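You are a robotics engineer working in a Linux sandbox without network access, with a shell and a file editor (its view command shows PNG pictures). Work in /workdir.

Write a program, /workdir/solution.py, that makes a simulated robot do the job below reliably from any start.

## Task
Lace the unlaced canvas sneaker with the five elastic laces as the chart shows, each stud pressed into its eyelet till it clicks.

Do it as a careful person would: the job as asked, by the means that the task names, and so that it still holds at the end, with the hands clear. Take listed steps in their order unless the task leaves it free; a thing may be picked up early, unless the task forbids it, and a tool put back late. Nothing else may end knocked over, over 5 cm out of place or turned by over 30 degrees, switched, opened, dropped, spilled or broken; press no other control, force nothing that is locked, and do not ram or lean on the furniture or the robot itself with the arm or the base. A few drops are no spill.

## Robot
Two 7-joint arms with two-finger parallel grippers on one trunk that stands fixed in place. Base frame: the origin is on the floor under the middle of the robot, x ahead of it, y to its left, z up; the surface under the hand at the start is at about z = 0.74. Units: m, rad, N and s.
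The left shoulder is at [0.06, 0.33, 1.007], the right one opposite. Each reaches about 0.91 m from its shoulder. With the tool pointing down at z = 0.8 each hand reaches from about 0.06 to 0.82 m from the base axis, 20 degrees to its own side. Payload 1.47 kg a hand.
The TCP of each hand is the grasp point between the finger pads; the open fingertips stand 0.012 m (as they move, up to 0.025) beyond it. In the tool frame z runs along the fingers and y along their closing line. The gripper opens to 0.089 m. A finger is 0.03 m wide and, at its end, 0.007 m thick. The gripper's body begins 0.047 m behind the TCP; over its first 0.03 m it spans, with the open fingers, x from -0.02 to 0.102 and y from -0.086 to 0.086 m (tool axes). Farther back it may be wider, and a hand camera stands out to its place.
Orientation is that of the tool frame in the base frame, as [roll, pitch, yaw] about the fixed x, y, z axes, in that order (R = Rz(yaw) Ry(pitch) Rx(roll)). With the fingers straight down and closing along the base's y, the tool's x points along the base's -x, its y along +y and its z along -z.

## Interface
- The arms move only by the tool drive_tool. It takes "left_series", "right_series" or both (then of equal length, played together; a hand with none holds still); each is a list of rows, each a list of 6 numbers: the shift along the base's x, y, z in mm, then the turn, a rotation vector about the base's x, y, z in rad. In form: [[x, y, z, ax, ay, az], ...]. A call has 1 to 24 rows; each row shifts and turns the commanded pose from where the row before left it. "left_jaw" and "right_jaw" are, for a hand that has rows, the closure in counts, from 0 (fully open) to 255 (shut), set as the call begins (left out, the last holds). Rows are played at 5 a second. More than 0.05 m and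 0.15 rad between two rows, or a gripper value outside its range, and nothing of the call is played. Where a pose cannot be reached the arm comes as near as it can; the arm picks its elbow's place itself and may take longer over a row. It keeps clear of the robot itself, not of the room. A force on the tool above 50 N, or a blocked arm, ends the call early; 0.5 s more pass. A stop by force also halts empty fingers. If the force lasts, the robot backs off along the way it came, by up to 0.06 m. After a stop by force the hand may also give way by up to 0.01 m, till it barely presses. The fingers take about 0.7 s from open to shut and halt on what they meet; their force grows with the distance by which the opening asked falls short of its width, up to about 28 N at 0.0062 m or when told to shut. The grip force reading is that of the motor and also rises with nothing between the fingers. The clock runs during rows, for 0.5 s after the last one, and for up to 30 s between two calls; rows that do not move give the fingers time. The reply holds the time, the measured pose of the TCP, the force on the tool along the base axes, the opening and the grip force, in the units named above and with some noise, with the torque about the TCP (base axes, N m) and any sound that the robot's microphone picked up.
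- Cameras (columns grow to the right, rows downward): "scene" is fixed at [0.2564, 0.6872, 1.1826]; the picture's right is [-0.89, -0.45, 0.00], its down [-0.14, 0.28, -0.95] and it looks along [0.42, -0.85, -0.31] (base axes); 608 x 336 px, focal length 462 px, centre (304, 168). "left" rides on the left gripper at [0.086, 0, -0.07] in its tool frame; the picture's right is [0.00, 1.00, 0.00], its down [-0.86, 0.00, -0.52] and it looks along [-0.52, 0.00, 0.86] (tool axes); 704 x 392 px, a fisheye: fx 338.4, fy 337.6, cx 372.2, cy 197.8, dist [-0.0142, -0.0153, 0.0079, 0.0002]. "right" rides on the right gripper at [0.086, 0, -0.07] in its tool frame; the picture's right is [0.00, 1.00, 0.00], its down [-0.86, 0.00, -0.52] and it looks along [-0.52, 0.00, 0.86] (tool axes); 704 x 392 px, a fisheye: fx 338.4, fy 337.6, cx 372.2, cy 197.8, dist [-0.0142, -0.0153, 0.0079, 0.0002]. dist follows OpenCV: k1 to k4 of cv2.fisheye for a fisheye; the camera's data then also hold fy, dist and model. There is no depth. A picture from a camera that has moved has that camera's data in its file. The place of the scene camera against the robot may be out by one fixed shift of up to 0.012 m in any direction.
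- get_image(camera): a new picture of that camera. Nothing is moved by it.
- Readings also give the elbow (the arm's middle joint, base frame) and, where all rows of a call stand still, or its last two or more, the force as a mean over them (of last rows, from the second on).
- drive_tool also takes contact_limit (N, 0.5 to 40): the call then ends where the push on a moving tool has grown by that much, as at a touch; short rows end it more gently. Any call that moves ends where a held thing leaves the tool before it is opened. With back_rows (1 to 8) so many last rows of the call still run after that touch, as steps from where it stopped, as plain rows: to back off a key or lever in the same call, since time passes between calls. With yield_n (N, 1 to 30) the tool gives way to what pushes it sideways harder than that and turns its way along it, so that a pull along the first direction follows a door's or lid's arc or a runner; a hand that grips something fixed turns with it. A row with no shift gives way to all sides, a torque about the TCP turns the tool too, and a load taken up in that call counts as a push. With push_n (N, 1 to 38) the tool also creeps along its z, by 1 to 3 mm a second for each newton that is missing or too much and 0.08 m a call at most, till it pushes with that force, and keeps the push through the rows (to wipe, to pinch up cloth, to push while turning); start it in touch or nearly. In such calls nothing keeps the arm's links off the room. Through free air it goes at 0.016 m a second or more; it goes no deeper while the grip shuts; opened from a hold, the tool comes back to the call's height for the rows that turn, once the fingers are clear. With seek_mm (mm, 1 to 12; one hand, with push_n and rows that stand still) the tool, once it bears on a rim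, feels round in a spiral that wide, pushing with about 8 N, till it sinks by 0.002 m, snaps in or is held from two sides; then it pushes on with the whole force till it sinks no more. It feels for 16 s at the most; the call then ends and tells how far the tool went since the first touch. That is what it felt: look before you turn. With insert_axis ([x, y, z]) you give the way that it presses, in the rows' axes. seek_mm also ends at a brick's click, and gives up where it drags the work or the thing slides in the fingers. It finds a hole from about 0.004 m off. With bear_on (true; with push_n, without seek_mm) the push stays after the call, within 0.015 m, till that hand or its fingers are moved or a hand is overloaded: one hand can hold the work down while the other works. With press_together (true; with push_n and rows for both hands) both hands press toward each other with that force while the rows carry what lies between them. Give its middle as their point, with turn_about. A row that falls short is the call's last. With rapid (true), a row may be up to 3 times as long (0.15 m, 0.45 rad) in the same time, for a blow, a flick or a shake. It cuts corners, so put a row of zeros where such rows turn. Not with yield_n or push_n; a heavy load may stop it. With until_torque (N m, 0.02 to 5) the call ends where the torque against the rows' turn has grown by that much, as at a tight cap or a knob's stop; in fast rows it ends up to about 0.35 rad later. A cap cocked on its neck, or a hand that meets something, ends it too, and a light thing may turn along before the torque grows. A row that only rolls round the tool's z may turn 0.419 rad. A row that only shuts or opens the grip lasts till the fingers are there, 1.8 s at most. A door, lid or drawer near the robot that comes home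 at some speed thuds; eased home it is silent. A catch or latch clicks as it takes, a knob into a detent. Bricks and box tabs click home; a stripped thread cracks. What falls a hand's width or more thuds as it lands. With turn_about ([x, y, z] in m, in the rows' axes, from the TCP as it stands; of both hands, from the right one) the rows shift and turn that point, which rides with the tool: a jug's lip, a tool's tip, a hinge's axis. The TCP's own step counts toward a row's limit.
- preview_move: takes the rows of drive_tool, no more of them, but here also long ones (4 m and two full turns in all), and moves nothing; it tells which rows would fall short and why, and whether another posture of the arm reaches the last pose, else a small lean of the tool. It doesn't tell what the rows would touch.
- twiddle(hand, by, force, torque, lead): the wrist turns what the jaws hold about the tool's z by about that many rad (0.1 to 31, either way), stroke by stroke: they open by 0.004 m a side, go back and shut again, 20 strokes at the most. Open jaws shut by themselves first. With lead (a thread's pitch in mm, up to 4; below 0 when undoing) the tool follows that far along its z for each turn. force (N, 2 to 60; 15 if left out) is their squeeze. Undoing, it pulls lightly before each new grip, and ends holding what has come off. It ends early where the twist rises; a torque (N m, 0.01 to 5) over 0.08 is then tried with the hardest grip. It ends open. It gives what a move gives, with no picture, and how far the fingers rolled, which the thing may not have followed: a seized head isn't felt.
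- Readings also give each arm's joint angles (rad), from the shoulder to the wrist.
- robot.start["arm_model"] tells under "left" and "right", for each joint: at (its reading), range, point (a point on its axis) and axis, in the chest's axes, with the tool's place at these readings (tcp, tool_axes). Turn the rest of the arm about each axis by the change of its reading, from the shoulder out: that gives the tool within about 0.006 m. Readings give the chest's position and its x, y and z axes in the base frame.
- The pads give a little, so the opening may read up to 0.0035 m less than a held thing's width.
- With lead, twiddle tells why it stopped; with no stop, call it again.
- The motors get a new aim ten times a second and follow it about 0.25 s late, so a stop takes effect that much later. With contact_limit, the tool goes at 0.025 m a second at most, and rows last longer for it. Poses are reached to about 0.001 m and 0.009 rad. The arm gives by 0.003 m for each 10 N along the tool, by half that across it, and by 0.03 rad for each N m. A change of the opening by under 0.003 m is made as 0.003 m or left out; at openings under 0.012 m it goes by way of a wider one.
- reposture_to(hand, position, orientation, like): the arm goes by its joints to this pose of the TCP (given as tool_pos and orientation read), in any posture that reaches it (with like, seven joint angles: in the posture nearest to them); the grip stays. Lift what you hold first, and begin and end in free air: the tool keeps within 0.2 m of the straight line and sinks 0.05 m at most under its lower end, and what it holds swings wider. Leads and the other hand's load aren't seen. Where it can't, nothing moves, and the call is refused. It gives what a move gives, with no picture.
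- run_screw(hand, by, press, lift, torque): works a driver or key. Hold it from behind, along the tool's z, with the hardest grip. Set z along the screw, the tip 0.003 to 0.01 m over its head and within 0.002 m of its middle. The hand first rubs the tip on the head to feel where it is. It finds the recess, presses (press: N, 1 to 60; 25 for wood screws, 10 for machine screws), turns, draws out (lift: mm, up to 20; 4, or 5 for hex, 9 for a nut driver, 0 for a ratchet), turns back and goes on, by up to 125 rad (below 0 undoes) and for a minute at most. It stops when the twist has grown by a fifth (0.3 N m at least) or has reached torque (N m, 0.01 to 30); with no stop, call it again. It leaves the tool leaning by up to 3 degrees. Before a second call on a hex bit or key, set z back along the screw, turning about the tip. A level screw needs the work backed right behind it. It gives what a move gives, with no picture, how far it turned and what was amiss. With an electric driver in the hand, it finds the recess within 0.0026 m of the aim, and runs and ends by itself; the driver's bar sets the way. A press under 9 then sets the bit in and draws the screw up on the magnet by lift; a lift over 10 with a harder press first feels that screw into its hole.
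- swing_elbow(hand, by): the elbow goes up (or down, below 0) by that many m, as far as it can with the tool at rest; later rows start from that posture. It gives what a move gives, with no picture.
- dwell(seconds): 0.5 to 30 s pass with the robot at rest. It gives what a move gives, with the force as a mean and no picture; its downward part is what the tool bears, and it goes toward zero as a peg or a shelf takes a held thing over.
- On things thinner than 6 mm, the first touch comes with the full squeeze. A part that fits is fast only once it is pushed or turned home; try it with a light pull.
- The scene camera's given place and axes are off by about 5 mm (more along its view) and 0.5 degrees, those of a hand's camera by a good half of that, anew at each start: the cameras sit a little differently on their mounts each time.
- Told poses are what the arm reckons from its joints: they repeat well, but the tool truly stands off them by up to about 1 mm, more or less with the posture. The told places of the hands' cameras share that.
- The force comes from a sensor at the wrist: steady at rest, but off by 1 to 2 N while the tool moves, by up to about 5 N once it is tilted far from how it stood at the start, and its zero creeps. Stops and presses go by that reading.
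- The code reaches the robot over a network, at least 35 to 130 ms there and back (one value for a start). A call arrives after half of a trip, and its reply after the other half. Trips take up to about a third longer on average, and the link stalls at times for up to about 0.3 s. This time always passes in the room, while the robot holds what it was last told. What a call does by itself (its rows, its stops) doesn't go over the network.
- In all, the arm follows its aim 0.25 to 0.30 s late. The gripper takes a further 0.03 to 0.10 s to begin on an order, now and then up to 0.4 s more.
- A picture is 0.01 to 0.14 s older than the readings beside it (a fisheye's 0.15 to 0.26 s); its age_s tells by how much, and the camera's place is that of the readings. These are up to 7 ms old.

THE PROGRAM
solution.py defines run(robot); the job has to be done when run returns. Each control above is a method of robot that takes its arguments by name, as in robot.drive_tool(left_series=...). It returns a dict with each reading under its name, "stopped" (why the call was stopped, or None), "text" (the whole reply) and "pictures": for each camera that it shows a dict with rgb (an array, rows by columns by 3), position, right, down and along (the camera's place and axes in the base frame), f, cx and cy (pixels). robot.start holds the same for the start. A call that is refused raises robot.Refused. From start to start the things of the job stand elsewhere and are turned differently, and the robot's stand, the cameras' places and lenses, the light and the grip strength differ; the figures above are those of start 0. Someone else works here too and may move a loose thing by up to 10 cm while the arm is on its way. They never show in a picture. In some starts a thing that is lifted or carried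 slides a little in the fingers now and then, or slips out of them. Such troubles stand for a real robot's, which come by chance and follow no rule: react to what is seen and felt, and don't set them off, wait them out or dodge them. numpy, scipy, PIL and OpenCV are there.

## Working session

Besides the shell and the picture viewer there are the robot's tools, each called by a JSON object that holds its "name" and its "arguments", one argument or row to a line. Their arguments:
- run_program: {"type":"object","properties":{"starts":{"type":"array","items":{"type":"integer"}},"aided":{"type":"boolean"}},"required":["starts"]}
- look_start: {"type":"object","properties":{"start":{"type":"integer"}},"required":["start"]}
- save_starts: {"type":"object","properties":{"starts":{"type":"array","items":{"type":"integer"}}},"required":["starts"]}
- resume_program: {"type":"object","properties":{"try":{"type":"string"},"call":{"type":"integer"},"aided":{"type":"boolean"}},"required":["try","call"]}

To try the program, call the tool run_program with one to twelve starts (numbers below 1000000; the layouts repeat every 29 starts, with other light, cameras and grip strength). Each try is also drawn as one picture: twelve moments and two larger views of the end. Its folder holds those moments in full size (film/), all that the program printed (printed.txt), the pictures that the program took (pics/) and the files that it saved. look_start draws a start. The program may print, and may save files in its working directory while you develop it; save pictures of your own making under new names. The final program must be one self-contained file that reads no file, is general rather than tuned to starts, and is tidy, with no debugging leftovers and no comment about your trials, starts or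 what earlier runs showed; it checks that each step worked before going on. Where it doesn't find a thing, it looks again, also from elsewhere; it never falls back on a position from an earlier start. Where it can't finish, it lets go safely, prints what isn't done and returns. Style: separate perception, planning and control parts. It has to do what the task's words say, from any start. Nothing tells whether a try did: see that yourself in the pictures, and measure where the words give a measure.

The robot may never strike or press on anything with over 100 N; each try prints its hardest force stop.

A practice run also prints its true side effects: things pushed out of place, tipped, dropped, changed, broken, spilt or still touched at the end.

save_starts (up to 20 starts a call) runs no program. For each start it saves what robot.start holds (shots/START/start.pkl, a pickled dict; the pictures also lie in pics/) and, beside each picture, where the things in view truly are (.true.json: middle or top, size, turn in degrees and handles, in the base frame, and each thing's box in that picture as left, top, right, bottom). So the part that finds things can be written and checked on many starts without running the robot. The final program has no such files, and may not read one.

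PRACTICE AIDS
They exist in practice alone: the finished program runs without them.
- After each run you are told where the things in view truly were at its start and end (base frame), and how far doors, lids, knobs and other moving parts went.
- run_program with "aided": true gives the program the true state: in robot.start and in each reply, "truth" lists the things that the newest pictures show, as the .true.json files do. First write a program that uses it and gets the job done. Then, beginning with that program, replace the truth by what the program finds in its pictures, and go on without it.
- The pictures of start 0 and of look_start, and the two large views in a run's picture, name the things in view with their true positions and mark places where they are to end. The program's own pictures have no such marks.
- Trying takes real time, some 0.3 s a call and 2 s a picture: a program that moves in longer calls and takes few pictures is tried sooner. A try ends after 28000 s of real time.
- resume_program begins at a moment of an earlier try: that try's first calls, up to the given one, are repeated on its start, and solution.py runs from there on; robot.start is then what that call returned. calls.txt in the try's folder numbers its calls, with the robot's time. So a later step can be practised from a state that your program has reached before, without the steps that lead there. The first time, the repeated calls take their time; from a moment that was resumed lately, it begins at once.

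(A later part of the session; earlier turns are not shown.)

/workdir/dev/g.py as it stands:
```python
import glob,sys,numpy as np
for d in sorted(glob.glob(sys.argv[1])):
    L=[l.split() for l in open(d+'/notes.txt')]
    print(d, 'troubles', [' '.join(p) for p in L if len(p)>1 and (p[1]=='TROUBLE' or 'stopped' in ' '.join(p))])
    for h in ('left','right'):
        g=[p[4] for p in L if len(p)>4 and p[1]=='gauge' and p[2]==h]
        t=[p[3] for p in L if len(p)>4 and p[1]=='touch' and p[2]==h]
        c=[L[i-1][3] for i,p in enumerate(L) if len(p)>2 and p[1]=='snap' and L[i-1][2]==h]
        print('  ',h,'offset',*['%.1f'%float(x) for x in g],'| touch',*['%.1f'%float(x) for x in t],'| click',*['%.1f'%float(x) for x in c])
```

```bash
cd /workdir && python dev/g.py 'runs/041*' | cut -c1-260; for d in runs/041*; do echo -n "$(basename $d | cut -c10-):$(grep ' rest ' $d/notes.txt | sed 's/.*\] \([0-9.]*\) tip.*/\1/' | sort -n | head -1) "; done; echo; grep -E 'offset|fit |touch|standing' runs/041_start330/notes.txt | cut -c1-110 | head -70
```

```text
runs/041_start151 troubles []
   left offset 0.5 0.7 0.3 0.3 0.3 | touch 11.4 9.9 11.3 11.6 9.0 | click 12.7 11.2 11.3 10.9
   right offset 0.3 0.5 0.5 0.5 0.5 | touch 11.5 10.9 10.0 11.1 11.2 | click 10.8 11.6 11.3 11.3
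runs/041_start213 troubles []
   left offset 0.3 0.3 0.6 0.3 0.3 | touch 10.9 9.8 10.3 10.8 10.7 | click 11.3 11.4 11.1 10.8 11.0
   right offset 0.5 0.3 0.4 0.1 0.1 | touch 11.5 11.4 10.9 10.9 9.5 | click 11.0 10.8 11.1 10.8 11.6
runs/041_start217 troubles []
   left offset 0.5 0.4 0.5 0.4 0.4 | touch 11.2 10.5 11.8 11.4 9.8 | click 11.2 11.5 10.7 11.0
   right offset -0.5 -0.7 -0.7 -0.7 -1.0 | touch 10.9 9.3 11.5 10.8 11.0 | click 11.4 10.7 11.2 11.8 10.8
runs/041_start230 troubles []
   left offset 0.4 0.3 0.6 0.3 0.7 | touch 9.3 9.8 10.8 9.7 11.2 | click 11.7 10.3 10.7 10.4 10.8
   right offset -0.1 0.0 0.1 0.3 0.2 | touch 10.2 9.7 9.7 8.6 9.1 | click 10.2 10.0 10.6
runs/041_start248 troubles []
   left offset 0.4 0.1 0.1 0.2 -0.1 | touch 10.6 10.6 11.1 9.6 10.4 | click 11.8 11.3 11.3 10.3
   right offset 1.1 1.3 1.0 0.9 1.1 | touch 9.3 9.3 9.6 10.6 11.2 | click 10.7 11.0 11.4 11.4 11.0
runs/041_start251 troubles []
   left offset -0.0 0.1 -0.3 0.2 1.8 | touch 9.5 9.1 11.1 9.2 12.8 | click 10.2 9.8 13.8
   right offset 0.2 0.1 0.1 0.2 -0.0 | touch 9.7 11.4 11.1 9.9 10.8 | click 11.1 11.0 12.1 11.0 10.7
runs/041_start272 troubles []
   left offset 0.6 0.5 0.5 0.9 0.9 | touch 11.1 10.3 12.6 12.4 12.5 11.8 10.9 10.7 | click 11.0 11.8 10.7 11.0 11.1
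   right offset 0.2 0.2 0.4 0.3 0.2 | touch 11.2 11.1 9.7 10.6 10.8 | click 11.4 10.8 11.6 11.2 11.1
runs/041_start287 troubles []
   left offset 0.3 0.3 0.4 0.2 0.5 | touch 10.8 10.8 10.9 11.2 11.0 | click 10.6 10.7 11.2 10.9 11.1
   right offset 1.8 1.6 1.8 1.8 1.9 | touch 11.5 10.2 10.7 11.0 11.5 | click 10.6 11.4 11.1 12.1 11.8
runs/041_start321 troubles []
   left offset 0.9 1.2 1.1 1.0 1.0 | touch 9.5 11.2 11.3 10.0 9.3 | click 11.9 10.7 10.9 10.7 10.7
   right offset 0.5 0.6 0.7 0.8 0.6 | touch 10.5 10.8 10.8 10.6 11.2 | click 11.2 11.6 12.8 12.0
runs/041_start327 troubles []
   left offset 0.4 0.5 0.6 0.5 0.4 | touch 10.9 11.1 10.8 9.8 9.3 | click 11.4 11.4 10.9 11.2
   right offset 1.0 1.0 1.1 1.2 1.2 | touch 11.0 10.9 10.4 13.5 11.1 | click 11.3 12.3 12.7 12.8
runs/041_start330 troubles ['297.9 TROUBLE the left stud does not find its eyelet', '438.6 TROUBLE the left stud does not find its eyelet']
   left offset 0.4 0.4 0.1 0.6 0.5 | touch 11.4 11.2 11.8 11.9 11.7 11.8 11.8 11.6 12.0 11.5 11.7 11.4 11.7 11.2 11.2 11.4 11.5 11.4 11.5 11.6 11.3 11.3 11.0 11.2 11.7 11.3 11.2 11.0 10.9 11.2 10.2 10.7 9.7 9.2 9.7 | click 10.9 10.7 10.1 10.8
   right offset 0.9 1.1 1.2 0.8 0.8 | touch 11.2 10.6 10.1 12.1 11.5 | click 12.0 10.9 11.9 10.9 10.9
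runs/041_start334 troubles []
   left offset 0.8 0.5 0.4 0.5 0.4 | touch 11.5 9.9 11.7 9.8 10.5 | click 11.1 11.2 10.9 10.7 11.5
   right offset 1.0 0.8 1.1 1.1 0.9 | touch 10.9 10.2 9.8 11.3 9.9 | click 10.9 11.0 11.4 11.7 11.5
151:0.65 213:0.98 217:0.93 230:0.99 248:0.95 251:0.94 272:0.95 287:0.96 321:0.98 327:0.98 330:1.00 334:0.97 
  13.7 offset left [1.60 0.83 5.19] 0.90
  13.7 offset right [-0.31 0.29 2.64] 0.78
  64.2 fit left (0.6893 -0.1043 -25.7) 7 4 held 1.80 0.30 0.0117 4
  64.2 fit right (0.6892 -0.1026 -25.7) 6 4 held 0.30 0.93 0.0117 8
  70.1 touch left 11.40 2.53 [-0.11 0.35 0.00]
  79.7 touch left 11.24 2.85 [0.01 -1.93 0.11]
  88.9 touch right 11.24 2.56 [0.25 0.31 0.04]
  97.0 standing left [1.17 0.90 -0.29] 0.79
 111.0 standing right [-0.60 -0.39 -0.03] 0.70
 169.5 fit left (0.6891 -0.1046 -25.6) 5 3 held 3.70 0.32 0.0117 3
 169.5 fit right (0.6890 -0.1025 -25.5) 6 3 held 0.0000 0.96 0.0117 8
 175.3 touch left 11.82 2.45 [-0.13 -1.11 0.09]
 184.7 touch left 11.91 2.27 [0.00 -0.35 0.02]
 195.7 touch left 11.73 4.94 [-0.05 2.42 -0.13]
 205.1 touch left 11.75 2.40 [1.84 -0.59 -0.34]
 216.4 touch left 11.79 5.37 [-3.31 0.09 0.67]
 227.5 touch left 11.55 4.81 [2.61 1.89 -0.64]
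 238.5 touch left 12.04 5.36 [-2.30 -4.20 0.71]
 249.1 touch left 11.51 4.57 [0.65 -3.89 0.09]
 260.1 touch left 11.69 5.45 [-3.13 1.89 0.53]
 271.1 touch left 11.45 4.73 [3.15 -2.27 -0.51]
 282.1 touch left 11.68 4.11 [-3.06 -2.26 0.75]
 293.3 touch left 11.22 4.63 [-1.69 4.63 0.08]
 304.1 fit left (0.6886 -0.1044 -25.2) 6 3 held 0.0000 0.21 0.0113 3
 304.1 fit right (0.6882 -0.1023 -25.3) 6 3 held -0.10 0.94 0.0113 8
 311.3 touch left 11.21 4.01 [-0.77 -0.17 0.17]
 322.4 touch left 11.38 4.59 [1.28 1.17 -0.33]
 333.4 touch left 11.49 4.49 [1.23 -2.41 -0.11]
 344.5 touch left 11.41 3.93 [-2.50 2.53 0.36]
 355.5 touch left 11.49 4.62 [-2.17 -1.68 0.54]
 366.5 touch left 11.57 4.75 [3.38 -0.46 -0.66]
 377.8 touch left 11.29 4.89 [0.18 3.04 -0.22]
 388.8 touch left 11.34 4.37 [-3.69 0.42 0.72]
 399.9 touch left 11.04 4.68 [-2.17 -5.77 0.78]
 411.6 touch left 11.21 4.43 [4.24 3.14 -1.05]
 422.9 touch left 11.67 5.11 [-0.20 -4.60 0.31]
 433.8 touch left 11.31 4.57 [2.39 -4.52 -0.22]
 445.1 fit left (0.6889 -0.1049 -24.7) 5 3 held 3.60 0.28 0.0113 3
 445.1 fit right (0.6885 -0.1027 -24.6) 6 3 held -0.20 0.94 0.0113 8
 452.2 touch left 11.19 3.31 [-0.12 -1.11 0.09]
 463.7 touch left 10.98 3.60 [-0.20 1.63 -0.06]
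 474.9 touch left 10.90 4.28 [1.97 -0.51 -0.37]
 486.0 touch left 11.16 5.20 [-3.25 -0.34 0.68]
 497.0 touch left 10.22 3.91 [2.42 3.66 -0.71]
 508.2 touch left 10.68 3.82 [-0.70 -3.52 0.36]
 518.3 touch right 10.55 4.03 [0.28 -0.12 -0.05]
 526.3 standing left [0.98 0.30 -0.22] 0.74
 540.4 standing right [0.40 0.29 0.02] 0.79
 604.3 fit left (0.6884 -0.1042 -23.9) 4 2 held 0.70 0.45 0.0113 4
 604.3 fit right (0.6883 -0.1021 -23.6) 3 3 held 0.20 0.96 0.0117 9
 611.5 touch left 9.72 4.65 [-0.52 -0.19 0.12]
 620.2 touch right 10.13 2.20 [0.00 -0.27 -0.05]
 628.3 standing left [0.59 0.20 -0.13] 0.79
 639.6 standing right [-0.00 -0.29 -0.06] 0.73
 699.8 fit left (0.6883 -0.1041 -24.0) 4 1 held -0.50 0.41 0.0117 5
 699.8 fit right (0.6877 -0.1018 -24.0) 4 1 held 0.70 0.97 0.0117 12
 707.2 touch left 9.16 4.20 [-0.63 0.05 0.12]
 716.0 touch right 12.05 2.60 [0.03 0.20 0.04]
 724.3 standing right [0.70 0.29 -0.00] 0.69
 789.1 fit left (0.6879 -0.1038 -24.1) 2 0 held -0.10 0.45 0.0117 6
 789.1 fit right (0.6881 -0.1013 -24.1) 2 0 held 0.10 0.97 0.0113 12
 796.3 touch left 9.74 4.25 [0.18 -0.54 -0.00]
 805.1 touch right 11.49 2.14 [0.72 0.42 0.02]
 813.2 standing left [0.58 0.80 -0.17] 0.75
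 824.3 standing right [0.40 -0.10 -0.05] 0.77
```

```bash
cd /workdir; ls; ls runs | tail -20; wc -l src/*.py solution.py; cat final.sh build.sh
```

```text
__pycache__
build.sh
dev
final.sh
pics
runs
shots
solution.py
src
src_v1
src_v2
start0
031_start650001
032_start134
032_start151
032_start650001
033_start121
033_start132
033_start151
033_start650001
041_start151
041_start213
041_start217
041_start230
041_start248
041_start251
041_start272
041_start287
041_start321
041_start327
041_start330
041_start334
   79 src/a_head.py
  264 src/b_perc.py
  161 src/c_plan.py
  153 src/d_ctrl.py
  277 src/e_job.py
  908 solution.py
 1842 total
#!/bin/bash
cd /workdir; cat src/[a-e]_*.py | grep -vE '^\s*note\(' > solution.py; python3 -c "import solution"; awk 'length>120{print "long:", FILENAME, FNR}' solution.py; python3 -m pyflakes solution.py 2>/dev/null; wc -l solution.py
#!/bin/bash
cd /workdir; cat src/[a-e]_*.py dev/rec.py > solution.py; for a in "$@"; do echo "$a" >> solution.py; done; python3 -c "import solution"
```

```bash
cd /workdir; cat src/a_head.py src/b_perc.py
```

```text
"""Lace the unlaced sneaker with the five elastic laces, as the chart shows.

For each lace, each hand takes one stud out of the holder, finds the eyelets with its own camera, feels the
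stud's pin into its eyelet, lets go, and presses on the stud with the shut fingertips until it clicks.
"""
import contextlib
import itertools
from collections import namedtuple

import cv2
import numpy as np
from scipy.optimize import least_squares, minimize
from scipy.spatial.transform import Rotation

# ------------------------------------------------- the things and their sizes

MM = 0.001
DEG = np.pi / 180
UP = np.array([0.0, 0.0, 1.0])
HANDS = ("left", "right")
SIDE = {"left": 1, "right": -1}

TABLE = 0.74
TOP_RADIUS, HEAD_RADIUS, HEAD_HEIGHT = 4.65 * MM, 5.5 * MM, 10 * MM  # of a stud
BOARD = 16 * MM  # thickness of the holder
CORD_BOW = np.array([14.5, 0, 2]) * MM  # middle of a resting cord, from between its sockets
CAMERA_MOUNT = np.array([86, 0, -70]) * MM  # in the tool frame
CORNER = np.array([-15, 0, 24.5]) * MM  # lower corner of the nearly shut fingertips, in the tool frame

EYELETS = list(itertools.product(range(5), (1, -1)))  # (row, side)
SLOTS = range(5)

# The chart, from the toe on: the rows of the left and right stud. A later lace lies over an earlier one.
CHART = ((0, 0), (1, 2), (2, 1), (3, 4), (4, 3))


def unit(v):
    v = np.asarray(v, float)
    return v / np.linalg.norm(v, axis=-1, keepdims=True)


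def turn(rotation_vector):
    return Rotation.from_rotvec(rotation_vector).as_matrix()


def across(normal):
    """Two unit vectors that span the plane with this normal."""
    first = unit(np.cross([0, 1, 0] if abs(normal[1]) < 0.9 else UP, normal))
    return np.array([first, np.cross(normal, first)])


class Place(namedtuple("Place", "x y heading")):
    """Where a thing stands on the table."""

    def vector(self, v):
        return np.asarray(v) @ turn(UP * self.heading).T

    def point(self, p):
        return self.vector(p) + [self.x, self.y, TABLE]

    def local(self, p):
        return (np.asarray(p) - [self.x, self.y, TABLE]) @ turn(UP * self.heading)


def eyelet(row, side):
    """Middle and outward axis of an eyelet in the shoe's frame (x to the toe, where row 0 is)."""
    middle = np.array([59.2 - 19.27 * row, 25.2 * side, 57.6 + 3.07 * row]) * MM
    return middle, unit([np.tan(9 * DEG), side * np.tan(8 * DEG), 1])


def shoe_eyelet(shoe, key):
    """Middle and outward axis of an eyelet in the base frame."""
    middle, axis = eyelet(*key)
    return shoe.point(middle), shoe.vector(axis)


def socket(slot, side):
    """Where a stud's head rests, in the holder's frame."""
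    return np.array([(34 * slot - 74) * MM, 25.9 * side * MM, BOARD])


# ---------------------------------------------------------------- perception

WORK_AREA = np.array([[0.36, -0.44], [0.96, 0.38]])
GRID = 2 * MM  # spacing of the places that are tried for a thing
NUDGE_RANGE = 0.14  # how far from its last place a thing is looked for


class View:
    """A hand camera's picture, addressed by points of the base frame."""

    def __init__(self, picture, position):
        self.image = picture["rgb"].astype(np.float32)
        u, _, vt = np.linalg.svd(np.c_[picture["right"], picture["down"], picture["along"]])
        self.axes = u @ vt
        self.position = np.asarray(position)
        self.focal = np.array([picture["f"], picture["fy"]])
        self.centre = np.array([picture["cx"], picture["cy"]])
        self.distortion = np.r_[picture["dist"][::-1], 1]

    def pixels(self, points):
        q = (points - self.position) @ self.axes
        radius = np.maximum(np.hypot(q[..., 0], q[..., 1]), 1e-9)
        angle = np.minimum(np.arctan2(radius, q[..., 2]), 1.5)
        bent = angle * np.polyval(self.distortion, angle ** 2)
        return self.centre + self.focal * q[..., :2] * (bent / radius)[..., None]

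    def shows(self, points, margin=4):
        uv = self.pixels(points)
        size = np.array(self.image.shape[1::-1])
        return (np.all((uv > margin) & (uv < size - 1 - margin), axis=-1)
                & (np.linalg.norm((uv - self.centre) / self.focal, axis=-1) < 1.0))

    def colours(self, points):
        uv = self.pixels(points).astype(np.float32)
        rows = uv.reshape(len(uv), -1, 2)
        found = cv2.remap(self.image, rows, None, cv2.INTER_LINEAR, borderMode=cv2.BORDER_REPLICATE)
        return found.reshape(uv.shape[:-1] + (3,))

    def on_plane(self, points, origin, normal):
        """Where the lines of sight through the points meet a plane."""
        rays = points - self.position
        return self.position + rays * ((origin - self.position) @ normal / (rays @ normal))[..., None]


def blueness(rgb):
    return (rgb[..., 2] - rgb[..., 0]) / (rgb[..., 2] + rgb[..., 0] + 30)


def paleness(rgb):
    return np.log(rgb.min(-1) + 15)


def ring_mean(image, inner, outer):
    span = np.arange(-int(outer), int(outer) + 1)
    radius = np.hypot(*np.meshgrid(span, span))
    kernel = ((radius >= inner) & (radius <= outer)).astype(np.float32)
    return cv2.filter2D(image, -1, kernel / kernel.sum())


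class PlanView:
    """A picture as seen from straight above at one height, a pixel to the millimetre."""

    def __init__(self, view, height):
        self.view, self.level = view, UP * (TABLE + height)
        xs, ys = (np.arange(low, high, MM) for low, high in zip(*WORK_AREA))
        points = np.stack([*np.meshgrid(xs, ys), np.full((len(ys), len(xs)), TABLE + height)], -1)
        rgb = view.colours(points)
        self.blue, self.pale, self.seen = blueness(rgb), paleness(rgb), view.shows(points)

    def answer(self, values, full):
        """A map of where a feature shows, from 0 to 1."""
        return self, cv2.GaussianBlur(np.clip(values / full, 0, 1).astype(np.float32) * self.seen, (0, 0), 1.0)

    def spread(self, answer, point):
        """The answer at a point of a thing, for each place of that thing on the grid."""
        x, y = (self.view.on_plane(point, self.level, UP)[:2] - WORK_AREA[0]) / MM
        k = GRID / MM * (self.view.position[2] - self.level[2]) / (self.view.position[2] - point[2])
        return cv2.warpAffine(answer, np.array([[k, 0, x], [0, k, y]]), grid_cell(WORK_AREA[1]),
                              flags=cv2.WARP_INVERSE_MAP)


def showing(features, heading):
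    """How well a thing's features, each (answers of all pictures, point), show for each of its places on the grid."""
    origin = Place(*WORK_AREA[0], heading)
    return sum(np.max([plan.spread(answer, origin.point(point)) for plan, answer in answers], axis=0)
               for answers, point in features) / len(features)


def grid_cell(place):
    return tuple(int(round(v)) for v in (place[:2] - WORK_AREA[0]) / GRID)


def best_place(scores, headings, near):
    """The place with the highest of the scores (a map for each heading), and that score."""
    best = (None, -1)
    for heading in headings:
        total = scores(heading)
        if near is not None:
            total *= cv2.circle(np.zeros_like(total), grid_cell(near), int(NUDGE_RANGE / GRID), 1, -1)
        _, score, _, cell = cv2.minMaxLoc(total)
        if score > best[1]:
            best = (Place(*(WORK_AREA[0] + np.array(cell) * GRID), heading), score)
    return best


def find_shoe(views, filled, near=None):
    """Rough place of the shoe, by its free eyelets, the studs in the others and its toe, and a score (0 to 1)."""
    holes, heads, cloth, bare = [], [], [], []
    for plan in (PlanView(view, 66 * MM) for view in views):
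        around = ring_mean(plan.blue, 5, 7)
        holes.append(plan.answer((around - ring_mean(plan.blue, 0, 2.5)) * np.clip(around / 0.08, 0, 1), 0.12))
        heads.append(plan.answer(ring_mean(plan.blue, 9, 12) - ring_mean(plan.blue, 0, 4.5), 0.12))
        cloth.append(plan.answer(ring_mean(plan.blue, 0, 3), 0.1))
        bare.append(plan.answer(-ring_mean(plan.blue, 0, 3), 0.1))
    features = [(cloth, np.array([95, 0, 48]) * MM), (cloth, np.array([122, 0, 38]) * MM),
                (bare, np.array([148, 0, 22]) * MM)]
    for key in EYELETS:
        point, axis = eyelet(*key)
        features.append((heads, point + axis * 0.7 * HEAD_HEIGHT) if key in filled else (holes, point))
    return best_place(lambda heading: showing(features, heading), np.arange(-180, 180, 3) * DEG, near)


def find_holder(views, near=None):
    """Rough place of the holder, by its laces and empty sockets, a score (0 to 1) and the slots with a lace."""
    heads, cords, holes = [], [], []
    top = cv2.getStructuringElement(cv2.MORPH_ELLIPSE, (6, 6))
    for plan in (PlanView(view, BOARD + 5 * MM) for view in views):
        tint = ring_mean(plan.blue, 8, 13) / np.median(plan.blue[plan.seen])
        wooden = np.clip(np.minimum(tint - 0.15, 0.95 - tint) / 0.15, 0, 1)
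        disc = cv2.erode(cv2.GaussianBlur(plan.pale, (0, 0), 0.7), top)
        heads.append(plan.answer(cv2.dilate(disc - ring_mean(plan.pale, 6.5, 9), None) * wooden, 0.25))
        cords.append(plan.answer((ring_mean(plan.pale, 0, 1.5) - ring_mean(plan.pale, 4, 7)) * wooden, 0.4))
        holes.append(plan.answer((ring_mean(plan.pale, 4, 7) - ring_mean(plan.pale, 0, 1.5)) * wooden, 0.35))

    def full(slot, heading):
        studs = [(heads, socket(slot, side) + UP * HEAD_HEIGHT) for side in (1, -1)]
        return showing(studs + [(cords, socket(slot, 0) + CORD_BOW)], heading)

    def either(slot, heading):
        empty = showing([(holes, socket(slot, side)) for side in (1, -1)], heading)
        return np.maximum(full(slot, heading), 0.6 * empty)

    place, score = best_place(lambda heading: sum(either(slot, heading) for slot in SLOTS) / len(SLOTS),
                              np.arange(-90, 90, 3) * DEG, near)
    column, row = grid_cell(place)
    return place, score, [slot for slot in SLOTS if full(slot, place.heading)[row, column] > 0.5]


def locate_eyelet(view, guess, axis):
    """Middle of the patch without blue near the guess, or None if it is no free eyelet."""
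    span = np.arange(-7, 7.01, 0.25) * MM
    offsets = np.stack(np.meshgrid(span, span), -1)
    radius = np.linalg.norm(offsets, axis=-1) / MM
    plane, middle = across(axis), guess
    for _ in range(8):
        blue = blueness(view.colours(middle - axis * MM + offsets @ plane))
        canvas, hole = np.median(blue[(radius > 5) & (radius < 6.5)]), np.median(blue[radius < 3])
        if canvas - hole < 0.06 or canvas < 0.05:
            return None
        bare = np.clip((canvas - blue) / (canvas - hole) * 2 - 0.5, 0, 1)
        weight = bare * np.clip(5.3 - radius, 0, 1)
        middle = middle + (weight[..., None] * offsets).sum((0, 1)) / weight.sum() @ plane
    clean = bare[radius < 3].mean() > 0.85 and bare[(radius > 4.8) & (radius < 5.8)].mean() < 0.15
    return middle if clean and view.shows(middle, 15) and np.linalg.norm(middle - guess) < 4 * MM else None


def best_disc(view, guess, directions, reach, axis, radius, shade):
    """Middle of the disc that stands out best within reach of the guess, and how sharply (0 to 1)."""
    angles = np.arange(0, 360, 10) * DEG
    circle = np.c_[np.cos(angles), np.sin(angles)] @ across(axis)
    middle = guess
    for half, step in ((reach, 0.5 * MM), (0.5 * MM, 0.1 * MM)):
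        span = np.arange(-half, half + step / 2, step)
        trials = middle + np.array(list(itertools.product(span, repeat=len(directions)))) @ directions
        inside, outside = (shade(view.colours(trials[:, None] + (radius + d * MM) * circle)) for d in (-0.55, 0.55))
        scores = np.tanh(inside - outside).mean(1)
        middle = trials[scores.argmax()]
    return middle, scores.max()


def locate_resting(view, guess, reach):
    """The bright top of a stud in the holder."""
    return best_disc(view, guess, across(UP), reach, UP, TOP_RADIUS, lambda rgb: 4 * paleness(rgb))


def locate_held(view, guess, axis, ahead):
    """The top of a stud between the fingers, which leave it only one way to be off."""
    return best_disc(view, guess, ahead[None], 4 * MM, axis, TOP_RADIUS, lambda rgb: 2 * paleness(rgb))


def locate_standing(view, guess, axis, reach):
    """The head of a stud on the shoe: it may mirror something dark, but is never blue."""
    return best_disc(view, guess, across(axis), reach, axis, HEAD_RADIUS, lambda rgb: -8 * blueness(rgb))


def free_eyelets(view, shoe, filled):
    """The free eyelets that show close to where a shoe in this place has them."""
    found = [(key, locate_eyelet(view, *shoe_eyelet(shoe, key))) for key in EYELETS if key not in filled]
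    return [(key, middle) for key, middle in found if middle is not None]


def align_shoe(view, rough, filled):
    """The rough place, shifted to where this camera shows the free eyelets: no two cameras quite agree."""
    shifts = np.array(list(itertools.product(*[np.arange(-8, 8.1) * MM] * 2, [0])))
    angles = np.arange(0, 360, 30) * DEG
    total = np.zeros(len(shifts))
    for key in set(EYELETS) - set(filled):
        middle, axis = shoe_eyelet(rough, key)
        circle = np.c_[np.cos(angles), np.sin(angles)] @ across(axis)
        hole, canvas = (blueness(view.colours((middle + shifts)[:, None] + r * MM * circle)) for r in (2.5, 5.7))
        total += np.clip(np.percentile(canvas, 25, axis=1) - np.percentile(hole, 75, axis=1), 0, 0.12)
    x, y, _ = shifts[total.argmax()]
    return Place(rough.x + x, rough.y + y, rough.heading)


def seated_studs(view, shoe, keys):
    """Those of the given eyelets that show a stud's head on them."""
    found = []
    for key in keys:
        middle, axis = shoe_eyelet(shoe, key)
        guess = middle + axis * 0.7 * HEAD_HEIGHT
        head, score = locate_standing(view, guess, axis, 3 * MM)
        if score > 0.35 and np.linalg.norm(head - guess) < 3 * MM and view.shows(head):
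            found.append(key)
    return found


def fit_shoe(eyelets, rough):
    """The place of the shoe that fits these measured eyelets best."""
    def misfit(place):
        gaps = [(shoe_eyelet(Place(*place), key)[0] - middle)[:2] for key, middle in eyelets]
        return np.r_[np.concatenate(gaps), (place[2] - rough.heading) * 3 * MM]

    return Place(*least_squares(misfit, rough, loss="soft_l1", f_scale=0.3 * MM).x)


def displacement(a, b):
    """How far the eyelets of a shoe are carried from one place to the other, at most."""
    return np.hypot(a.x - b.x, a.y - b.y) + 0.16 * abs(np.sin((a.heading - b.heading) / 2))


def camera_offset(view, tool_position, tool_axes, gap):
    """How far the camera sits off its told place (tool axes), from the fingertips' outline, and a score."""
    edges = []
    for s in (1, -1):
        edges += [((15, s * (gap / MM / 2 + y), 24.5), (0.6, 0, 0.45)) for y in np.linspace(2.8, 6.2, 8)]
        edges += [((15, s * (gap / MM / 2 + 7), z), (0, s, 0)) for z in np.linspace(15, 23, 8)]
        edges += [((x, s * gap / MM / 2, 23.5), (0, -s, 0)) for x in np.linspace(0, 12, 8)]
    points, outward = (np.array(part) for part in zip(*edges))
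    points, outward = tool_position + points * MM @ tool_axes.T, unit(outward) @ tool_axes.T

    def contrast(shifts, width):
        moved = points - (np.atleast_2d(shifts) * MM @ view.axes.T)[:, None]
        outside, inside = (view.colours(moved + s * width * outward).max(-1) for s in (1, -1))
        return np.tanh((outside - inside) / 80).mean(1)

    grid = np.array(list(itertools.product(np.arange(-7, 7.1, 0.5), np.arange(-7, 7.1, 0.5), range(-9, 10, 3))))
    shift = grid[contrast(grid, 0.6 * MM).argmax()]
    simplex = shift + np.r_[np.zeros((1, 3)), np.diag([0.3, 0.3, 2])]
    fit = minimize(lambda s: -contrast(s, 0.35 * MM)[0], shift, method="Nelder-Mead",
                   options={"initial_simplex": simplex, "xatol": 0.02})
    return tool_axes.T @ view.axes @ fit.x * MM, -fit.fun
```

```bash
cd /workdir; cat src/c_plan.py src/d_ctrl.py
```

```text
# ------------------------------------------------------------------ planning

LEAN = 55 * DEG  # of a hand from a stud's axis: the camera then looks down on the stud, and two hands fit
ARM_REACH = 0.645  # from the shoulder to the wrist
CAPTURE = 1.9 * MM  # how far off a pin still slides into its eyelet
GRIP_HEIGHT = 3 * MM  # of the fingertips' lower corner over the underside of a stud's head
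TRAVEL_HEIGHT = 0.125
SHOULDER = {hand: np.array([0.06, 0.33 * side, 1.007]) for hand, side in SIDE.items()}

# Boxes (low corner, high corner) around the hand, in tool axes from the fingertips' corner, and around the shoe.
HAND_BOXES = np.array([[[x0, -y, z0], [x1, y, z1]] for x0, x1, y, z0, z1 in (
    (-15, 15, 16, 11.5, 24.5), (-15, 15, 23, -18, 11.5), (-13, 13, 36, -32, -18), (-13, 13, 57, -62, -32),
    (-24, 24, 55, -90, -50), (-37, 37, 50, -150, -90), (-60, -33, 22, -119, -78), (70, 110, 19, -102, -58),
    (30, 80, 8, -128, -85), (-40, 40, 40, -290, -150))]) * MM - CORNER
SHOE_BOXES = np.array([[[x0, -y, 0], [x1, y, z]] for x0, x1, y, z in (
    (-141, 141, 52, 38), (-141, 80, 45, 55), (-141, -30, 42, 82), (-30, 66, 33, 75))]) * MM

# A hand's pose: where the lower corner of its fingertips is, and its axes.
Pose = namedtuple("Pose", "tip axes")


def leaning(azimuth, axis=UP, lean=LEAN):
    """Tool axes that lean back from a stud's axis, camera on top, fingers towards the azimuth."""
    ahead = np.array([np.cos(azimuth), np.sin(azimuth), 0])
    ahead = unit(ahead - axis * (ahead @ axis))
    z = np.sin(lean) * ahead - np.cos(lean) * axis
    x = np.cos(lean) * ahead + np.sin(lean) * axis
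    return np.c_[x, np.cross(z, x), z]


def edge_points(boxes, step=0.02):
    points = []
    for low, high in boxes:
        counts = np.ceil((high - low) / step).astype(int) + 1
        grid = np.array(list(itertools.product(*(np.linspace(0, 1, n) for n in counts))))
        points.append(low + grid[(grid % 1 == 0).sum(1) >= 2] * (high - low))
    return np.vstack(points)


HAND_POINTS = edge_points(HAND_BOXES)


def box_distance(points, boxes):
    outside = np.maximum(boxes[:, 0] - points[:, None], points[:, None] - boxes[:, 1])
    return (np.linalg.norm(np.maximum(outside, 0), axis=2) + np.minimum(outside.max(2), 0)).min()


def hand_room(a, b):
    return min(box_distance((HAND_POINTS @ p.axes.T + p.tip - q.tip) @ q.axes, HAND_BOXES) for p, q in ((a, b), (b, a)))


def shoe_room(pose, shoe):
    return box_distance(shoe.local(HAND_POINTS @ pose.axes.T + pose.tip), SHOE_BOXES)


def spare_reach(hand, pose):
    """How much farther the arm could stretch in this pose."""
    wrist = pose.tip - pose.axes @ CORNER - 0.247 * pose.axes[:, 2] - SHOULDER[hand]
    along = wrist @ pose.axes[:, 2]
    return ARM_REACH - np.hypot(along, np.sqrt(wrist @ wrist - along ** 2) - 0.076)


def plan_pair(tips, stud_axes, azimuths, shoe=None):
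    """Poses of both hands at two studs with the most room, and that room. Azimuths come best first."""
    options = {}
    for hand in HANDS:
        options[hand] = []
        for rank, azimuth in enumerate(azimuths[hand]):
            pose = Pose(tips[hand], leaning(azimuth, stud_axes[hand]))
            room = min(spare_reach(hand, pose) / 2, 12 * MM if shoe is None else shoe_room(pose, shoe))
            options[hand].append((room, rank, pose))
    best = (-np.inf, None, None)
    for left, right in itertools.product(options["left"], options["right"]):
        dislike = (left[1] + right[1]) * 0.3 * MM
        room = min(left[0], right[0], 12 * MM)
        if room - dislike > best[0]:
            room = min(room, hand_room(left[2], right[2]))
            if room - dislike > best[0]:
                best = (room - dislike, {"left": left[2], "right": right[2]}, room)
    return best[1:]


def plan_pick(holder, slots, shoe):
    """The nearest lace that leaves the hands room (else the one with the most): the grips on it and that room."""
    spread = np.array(sorted(range(-20, 111, 10), key=lambda a: abs(a - 48))) * DEG
    azimuths, plans = {hand: -SIDE[hand] * spread for hand in HANDS}, []
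    for slot in sorted(slots, key=lambda slot: holder.point(socket(slot, 0))[0]):
        tips = {hand: holder.point(socket(slot, SIDE[hand])) + UP * GRIP_HEIGHT for hand in HANDS}
        grips, room = plan_pair(tips, dict.fromkeys(HANDS, UP), azimuths, shoe)
        plans.append((grips, room))
        if room > 2 * MM:
            break
    return max(plans, key=lambda plan: plan[1])


def plan_place(shoe, keys):
    """Poses of both hands at their eyelets."""
    spots = {hand: shoe_eyelet(shoe, key) for hand, key in keys.items()}
    spread = np.array([45, 40, 50, 35, 30, 55, 25, 20, 60]) * DEG
    return plan_pair({hand: spots[hand][0] for hand in HANDS}, {hand: spots[hand][1] for hand in HANDS},
                     {hand: shoe.heading - SIDE[hand] * spread for hand in HANDS})[0]


def overhead(x, ys, height):
    """Poses from which both cameras look down on the table."""
    return {hand: Pose(np.array([x, y, TABLE + height]), leaning(-SIDE[hand] * 15 * DEG, lean=38 * DEG))
            for hand, y in zip(HANDS, ys)}


def shifted(poses, shift):
    return {hand: Pose(pose.tip + shift, pose.axes) for hand, pose in poses.items()}


def stud_axis(pose):
    """The upward axis of a stud in this hand."""
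    return pose.axes @ [np.sin(LEAN), 0, -np.cos(LEAN)]


def stud_ahead(pose):
    """The way that the fingers point, square to the stud's axis."""
    return pose.axes @ [np.cos(LEAN), 0, np.sin(LEAN)]


def raised(pose, height):
    return Pose(pose.tip + stud_axis(pose) * height, pose.axes)


def stud_top(pose):
    """The middle of the top of a stud that is gripped in this pose."""
    return raised(pose, HEAD_HEIGHT - GRIP_HEIGHT).tip


def at_height(poses, height):
    return shifted(poses, UP * (TABLE + height - min(pose.tip[2] for pose in poses.values())))


def next_landing(misses):
    """The offset at which a pin most likely drops into its eyelet, given those at which it did not."""
    grid = np.array(list(itertools.product(np.arange(-6, 6.1, 0.5) * MM, repeat=2)))
    belief = 1 / (1 + (np.linalg.norm(grid, axis=1) / (2 * MM)) ** 2) ** 2
    for miss in misses:
        belief = belief * np.where(np.linalg.norm(grid - miss, axis=1) < CAPTURE, 0.03, 1)
    return grid[((np.linalg.norm(grid[:, None] - grid, axis=2) < CAPTURE) @ belief).argmax()]


def path(starts, goals, step, angle_step):
    """Evenly spaced poses up to the goals. Two hands swing about their middle, keeping their distance."""
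    turns = {hand: Rotation.from_matrix(goals[hand].axes @ starts[hand].axes.T).as_rotvec() for hand in goals}
    count = max(1, *(int(np.ceil(max(np.linalg.norm(goals[hand].tip - starts[hand].tip) / step,
                                     np.linalg.norm(turns[hand]) / angle_step))) for hand in goals))
    poses = []
    for part in np.arange(1, count + 1) / count:
        tips = {hand: starts[hand].tip + part * (goals[hand].tip - starts[hand].tip) for hand in goals}
        if len(goals) == 2:
            spans = [np.linalg.norm(ends["left"].tip - ends["right"].tip) for ends in (starts, goals)]
            middle, line = (tips["left"] + tips["right"]) / 2, unit(tips["left"] - tips["right"])
            tips = {hand: middle + SIDE[hand] * line * np.interp(part, (0, 1), spans) / 2 for hand in goals}
        poses.append({hand: Pose(tips[hand], turn(turns[hand] * part) @ starts[hand].axes) for hand in goals})
    return poses


# ------------------------------------------------------------------- control

JAW_WIDE, JAW_READY, JAW_LOOSE, JAW_SHUT = 0, 195, 203, 255
ELBOW_OUT = [-0.98, 1.14, 1.74, 2.16, -1.72, 1.1, 1.1]  # joint angles, the same for both arms
JOINT_GIVE = np.array([0.8, 0.76, 1.05, 1.2, 4.0, 2.25, 2.0]) / 1000  # rad for each N m
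TOOL_GIVE = np.array([0.14, 0.14, 0.33]) * MM  # for each N, along the tool's axes
GRIP_TOLERANCE = np.array([0.7, 0.35, 0.7]) * MM


class Trouble(Exception):
    """A step did not work out."""


def drive_row(start, goal):
    """The shift (mm) and turn of the TCP that lead from one pose to the other."""
    shift = goal.tip - start.tip - (goal.axes - start.axes) @ CORNER
    return [*(shift / MM).tolist(), *Rotation.from_matrix(goal.axes @ start.axes.T).as_rotvec().tolist()]


def heard_click(reading):
    return any(line.startswith("heard") and "snap" in line for line in reading["text"].splitlines())


class Arms:
    """Both arms: commanded and measured poses, forces, sounds and pictures."""

    def __init__(self, robot):
        self.robot, self.reading = robot, robot.start
        self.camera_offset = {hand: np.zeros(3) for hand in HANDS}
        self.tool_offset = {hand: np.zeros(3) for hand in HANDS}  # from the told place to the true one
        self.aim = {hand: self.pose(hand) for hand in HANDS}
        self.clicks = 0

    def tool(self, hand):
        return (np.array(self.reading[hand + "_tool_pos"]) + self.tool_offset[hand],
                Rotation.from_euler("xyz", self.reading[hand + "_orientation"]).as_matrix())

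    def pose(self, hand):
        position, axes = self.tool(hand)
        return Pose(position + axes @ CORNER, axes)

    def force(self, hand):
        return np.array(self.reading.get(hand + "_mean force", self.reading[hand + "_wrist_force"]))

    def gap(self, hand):
        return self.reading[hand + "_finger_gap"]

    def holds(self, hand):
        return 9 * MM < self.gap(hand) < 13.5 * MM

    def hold_studs(self):
        return all(self.holds(hand) for hand in HANDS)

    def look(self, hand):
        picture = self.robot.get_image(camera=hand)["pictures"][hand]
        position, axes = self.tool(hand)
        return View(picture, position + axes @ (CAMERA_MOUNT + self.camera_offset[hand]))

    def give(self, hand):
        """How far the fingertips yield to a force on them, as a matrix in m/N."""
        model, chest = self.robot.start["arm_model"][hand], np.array(self.reading["chest position"])
        pose, rotation, shift, levers = self.pose(hand), np.eye(3), np.zeros(3), []
        for axis, point, rest, angle in zip(unit(model["axis"]), np.array(model["point"]), model["at"],
                                            self.reading[hand + "_joint angles"]):
            levers.append(np.cross(rotation @ axis, pose.tip - (rotation @ point + shift + chest)))
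            joint = turn(axis * (angle - rest))
            shift, rotation = rotation @ (point - joint @ point) + shift, rotation @ joint
        levers = np.array(levers)
        return levers.T * JOINT_GIVE @ levers + pose.axes * TOOL_GIVE @ pose.axes.T

    def move(self, goals, jaws=None, step=0.025, angle_step=0.11, rest=2, **limits):
        """Drive to the goals and rest there for some rows. False if the robot stopped on the way."""
        poses = path(self.aim, goals, step, angle_step) + [goals] * rest
        for first in range(0, len(poses), 24):
            chain = [self.aim] + poses[first:first + 24]
            orders = {hand + "_jaw": jaw for hand, jaw in (jaws or {}).items()}
            for hand in goals:
                orders[hand + "_series"] = [drive_row(a[hand], b[hand]) for a, b in zip(chain, chain[1:])]
            self.reading = self.robot.drive_tool(**orders, **limits)
            self.aim.update(chain[-1])
            self.clicks += heard_click(self.reading)
            if self.reading["stopped"]:
                self.aim.update({hand: self.pose(hand) for hand in goals})
                return False
        return True

    def go(self, goals, jaws=None, **pace):
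        """Move through free air and make sure of having arrived."""
        if not self.move(goals, jaws, **pace):
            raise Trouble("a move was stopped: %s" % self.reading["stopped"])
        for hand, goal in goals.items():
            if np.linalg.norm(self.pose(hand).tip - goal.tip) > 6 * MM:
                raise Trouble("the %s hand fell short of its place" % hand)

    def rise(self):
        """Go straight up to the travel height, if below it."""
        height = min(pose.tip[2] for pose in self.aim.values()) - TABLE
        self.move(at_height(self.aim, max(TRAVEL_HEIGHT, height)), step=0.015, rest=0)

    def settle(self, goals):
        """Correct the aim until the measured poses are at the goals, most closely along the closing line."""
        for _ in range(3):
            errors = {hand: self.pose(hand).tip - goal.tip for hand, goal in goals.items()}
            off = [hand for hand in goals if np.any(np.abs(errors[hand] @ goals[hand].axes) > GRIP_TOLERANCE)]
            if not off:
                break
            self.go({hand: Pose(self.aim[hand].tip - 0.7 * errors[hand], goals[hand].axes) for hand in off})

    def elbows_out(self, poses):
        """Take the poses with the elbows out, so that the wrists never pass through straight.

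        Being absolute, this also clears the small errors that relative rows add up to."""
        for hand, pose in poses.items():
            with contextlib.suppress(self.robot.Refused):
                self.reading = self.robot.reposture_to(
                    hand=hand, position=(pose.tip - pose.axes @ CORNER - self.tool_offset[hand]).tolist(),
                    orientation=Rotation.from_matrix(pose.axes).as_euler("xyz").tolist(), like=ELBOW_OUT)
                self.aim[hand] = self.pose(hand) if self.reading["stopped"] else pose
        self.go(poses, rest=1)

    def jaws(self, hands, jaw):
        self.move({hand: self.aim[hand] for hand in hands}, dict.fromkeys(hands, jaw), rest=3)

    def push(self, hand, spot, axis, zero, force, sink, yielding=False):
        """Bear down with this force, on the axis through the spot or yielding sideways. Gives height and force."""
        offset, lack = self.pose(hand).tip - spot, axis * force - (self.force(hand) - zero)
        if yielding:
            shift = -self.give(hand) @ lack
        else:
            shift = -self.give(hand) @ axis * (lack @ axis) - (offset - axis * (offset @ axis))
        self.move({hand: Pose(self.aim[hand].tip + shift - axis * sink, self.aim[hand].axes)}, step=2.5 * MM)
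        return (self.pose(hand).tip - spot) @ axis, (self.force(hand) - zero) @ axis

    def touch_down(self, hand, spot, axis, zero, lowest):
        """Sink along the axis through the spot until something bears. Gives that height."""
        height, force = self.push(hand, spot, axis, zero, 0, 3 * MM)
        while force < 2:
            if height < lowest:
                raise Trouble("the %s hand meets nothing where it should" % hand)
            height, force = self.push(hand, spot, axis, zero, 3, 1.5 * MM)
        return height

    def gauge(self, hand, spot):
        """Touch a spot of known height with the shut fingertips, to learn how high the hand truly stands."""
        above = {hand: Pose(spot + UP * 7 * MM, self.aim[hand].axes)}
        self.go(above, step=5 * MM)
        error = UP * self.touch_down(hand, spot, UP, self.force(hand), -4 * MM)
        self.tool_offset[hand] -= error
        self.aim[hand] = Pose(self.aim[hand].tip - error, self.aim[hand].axes)
        note(None, 'gauge', hand, error[2] / MM, self.tool_offset[hand][2] / MM)
        self.go(above, step=5 * MM, rest=0)
```

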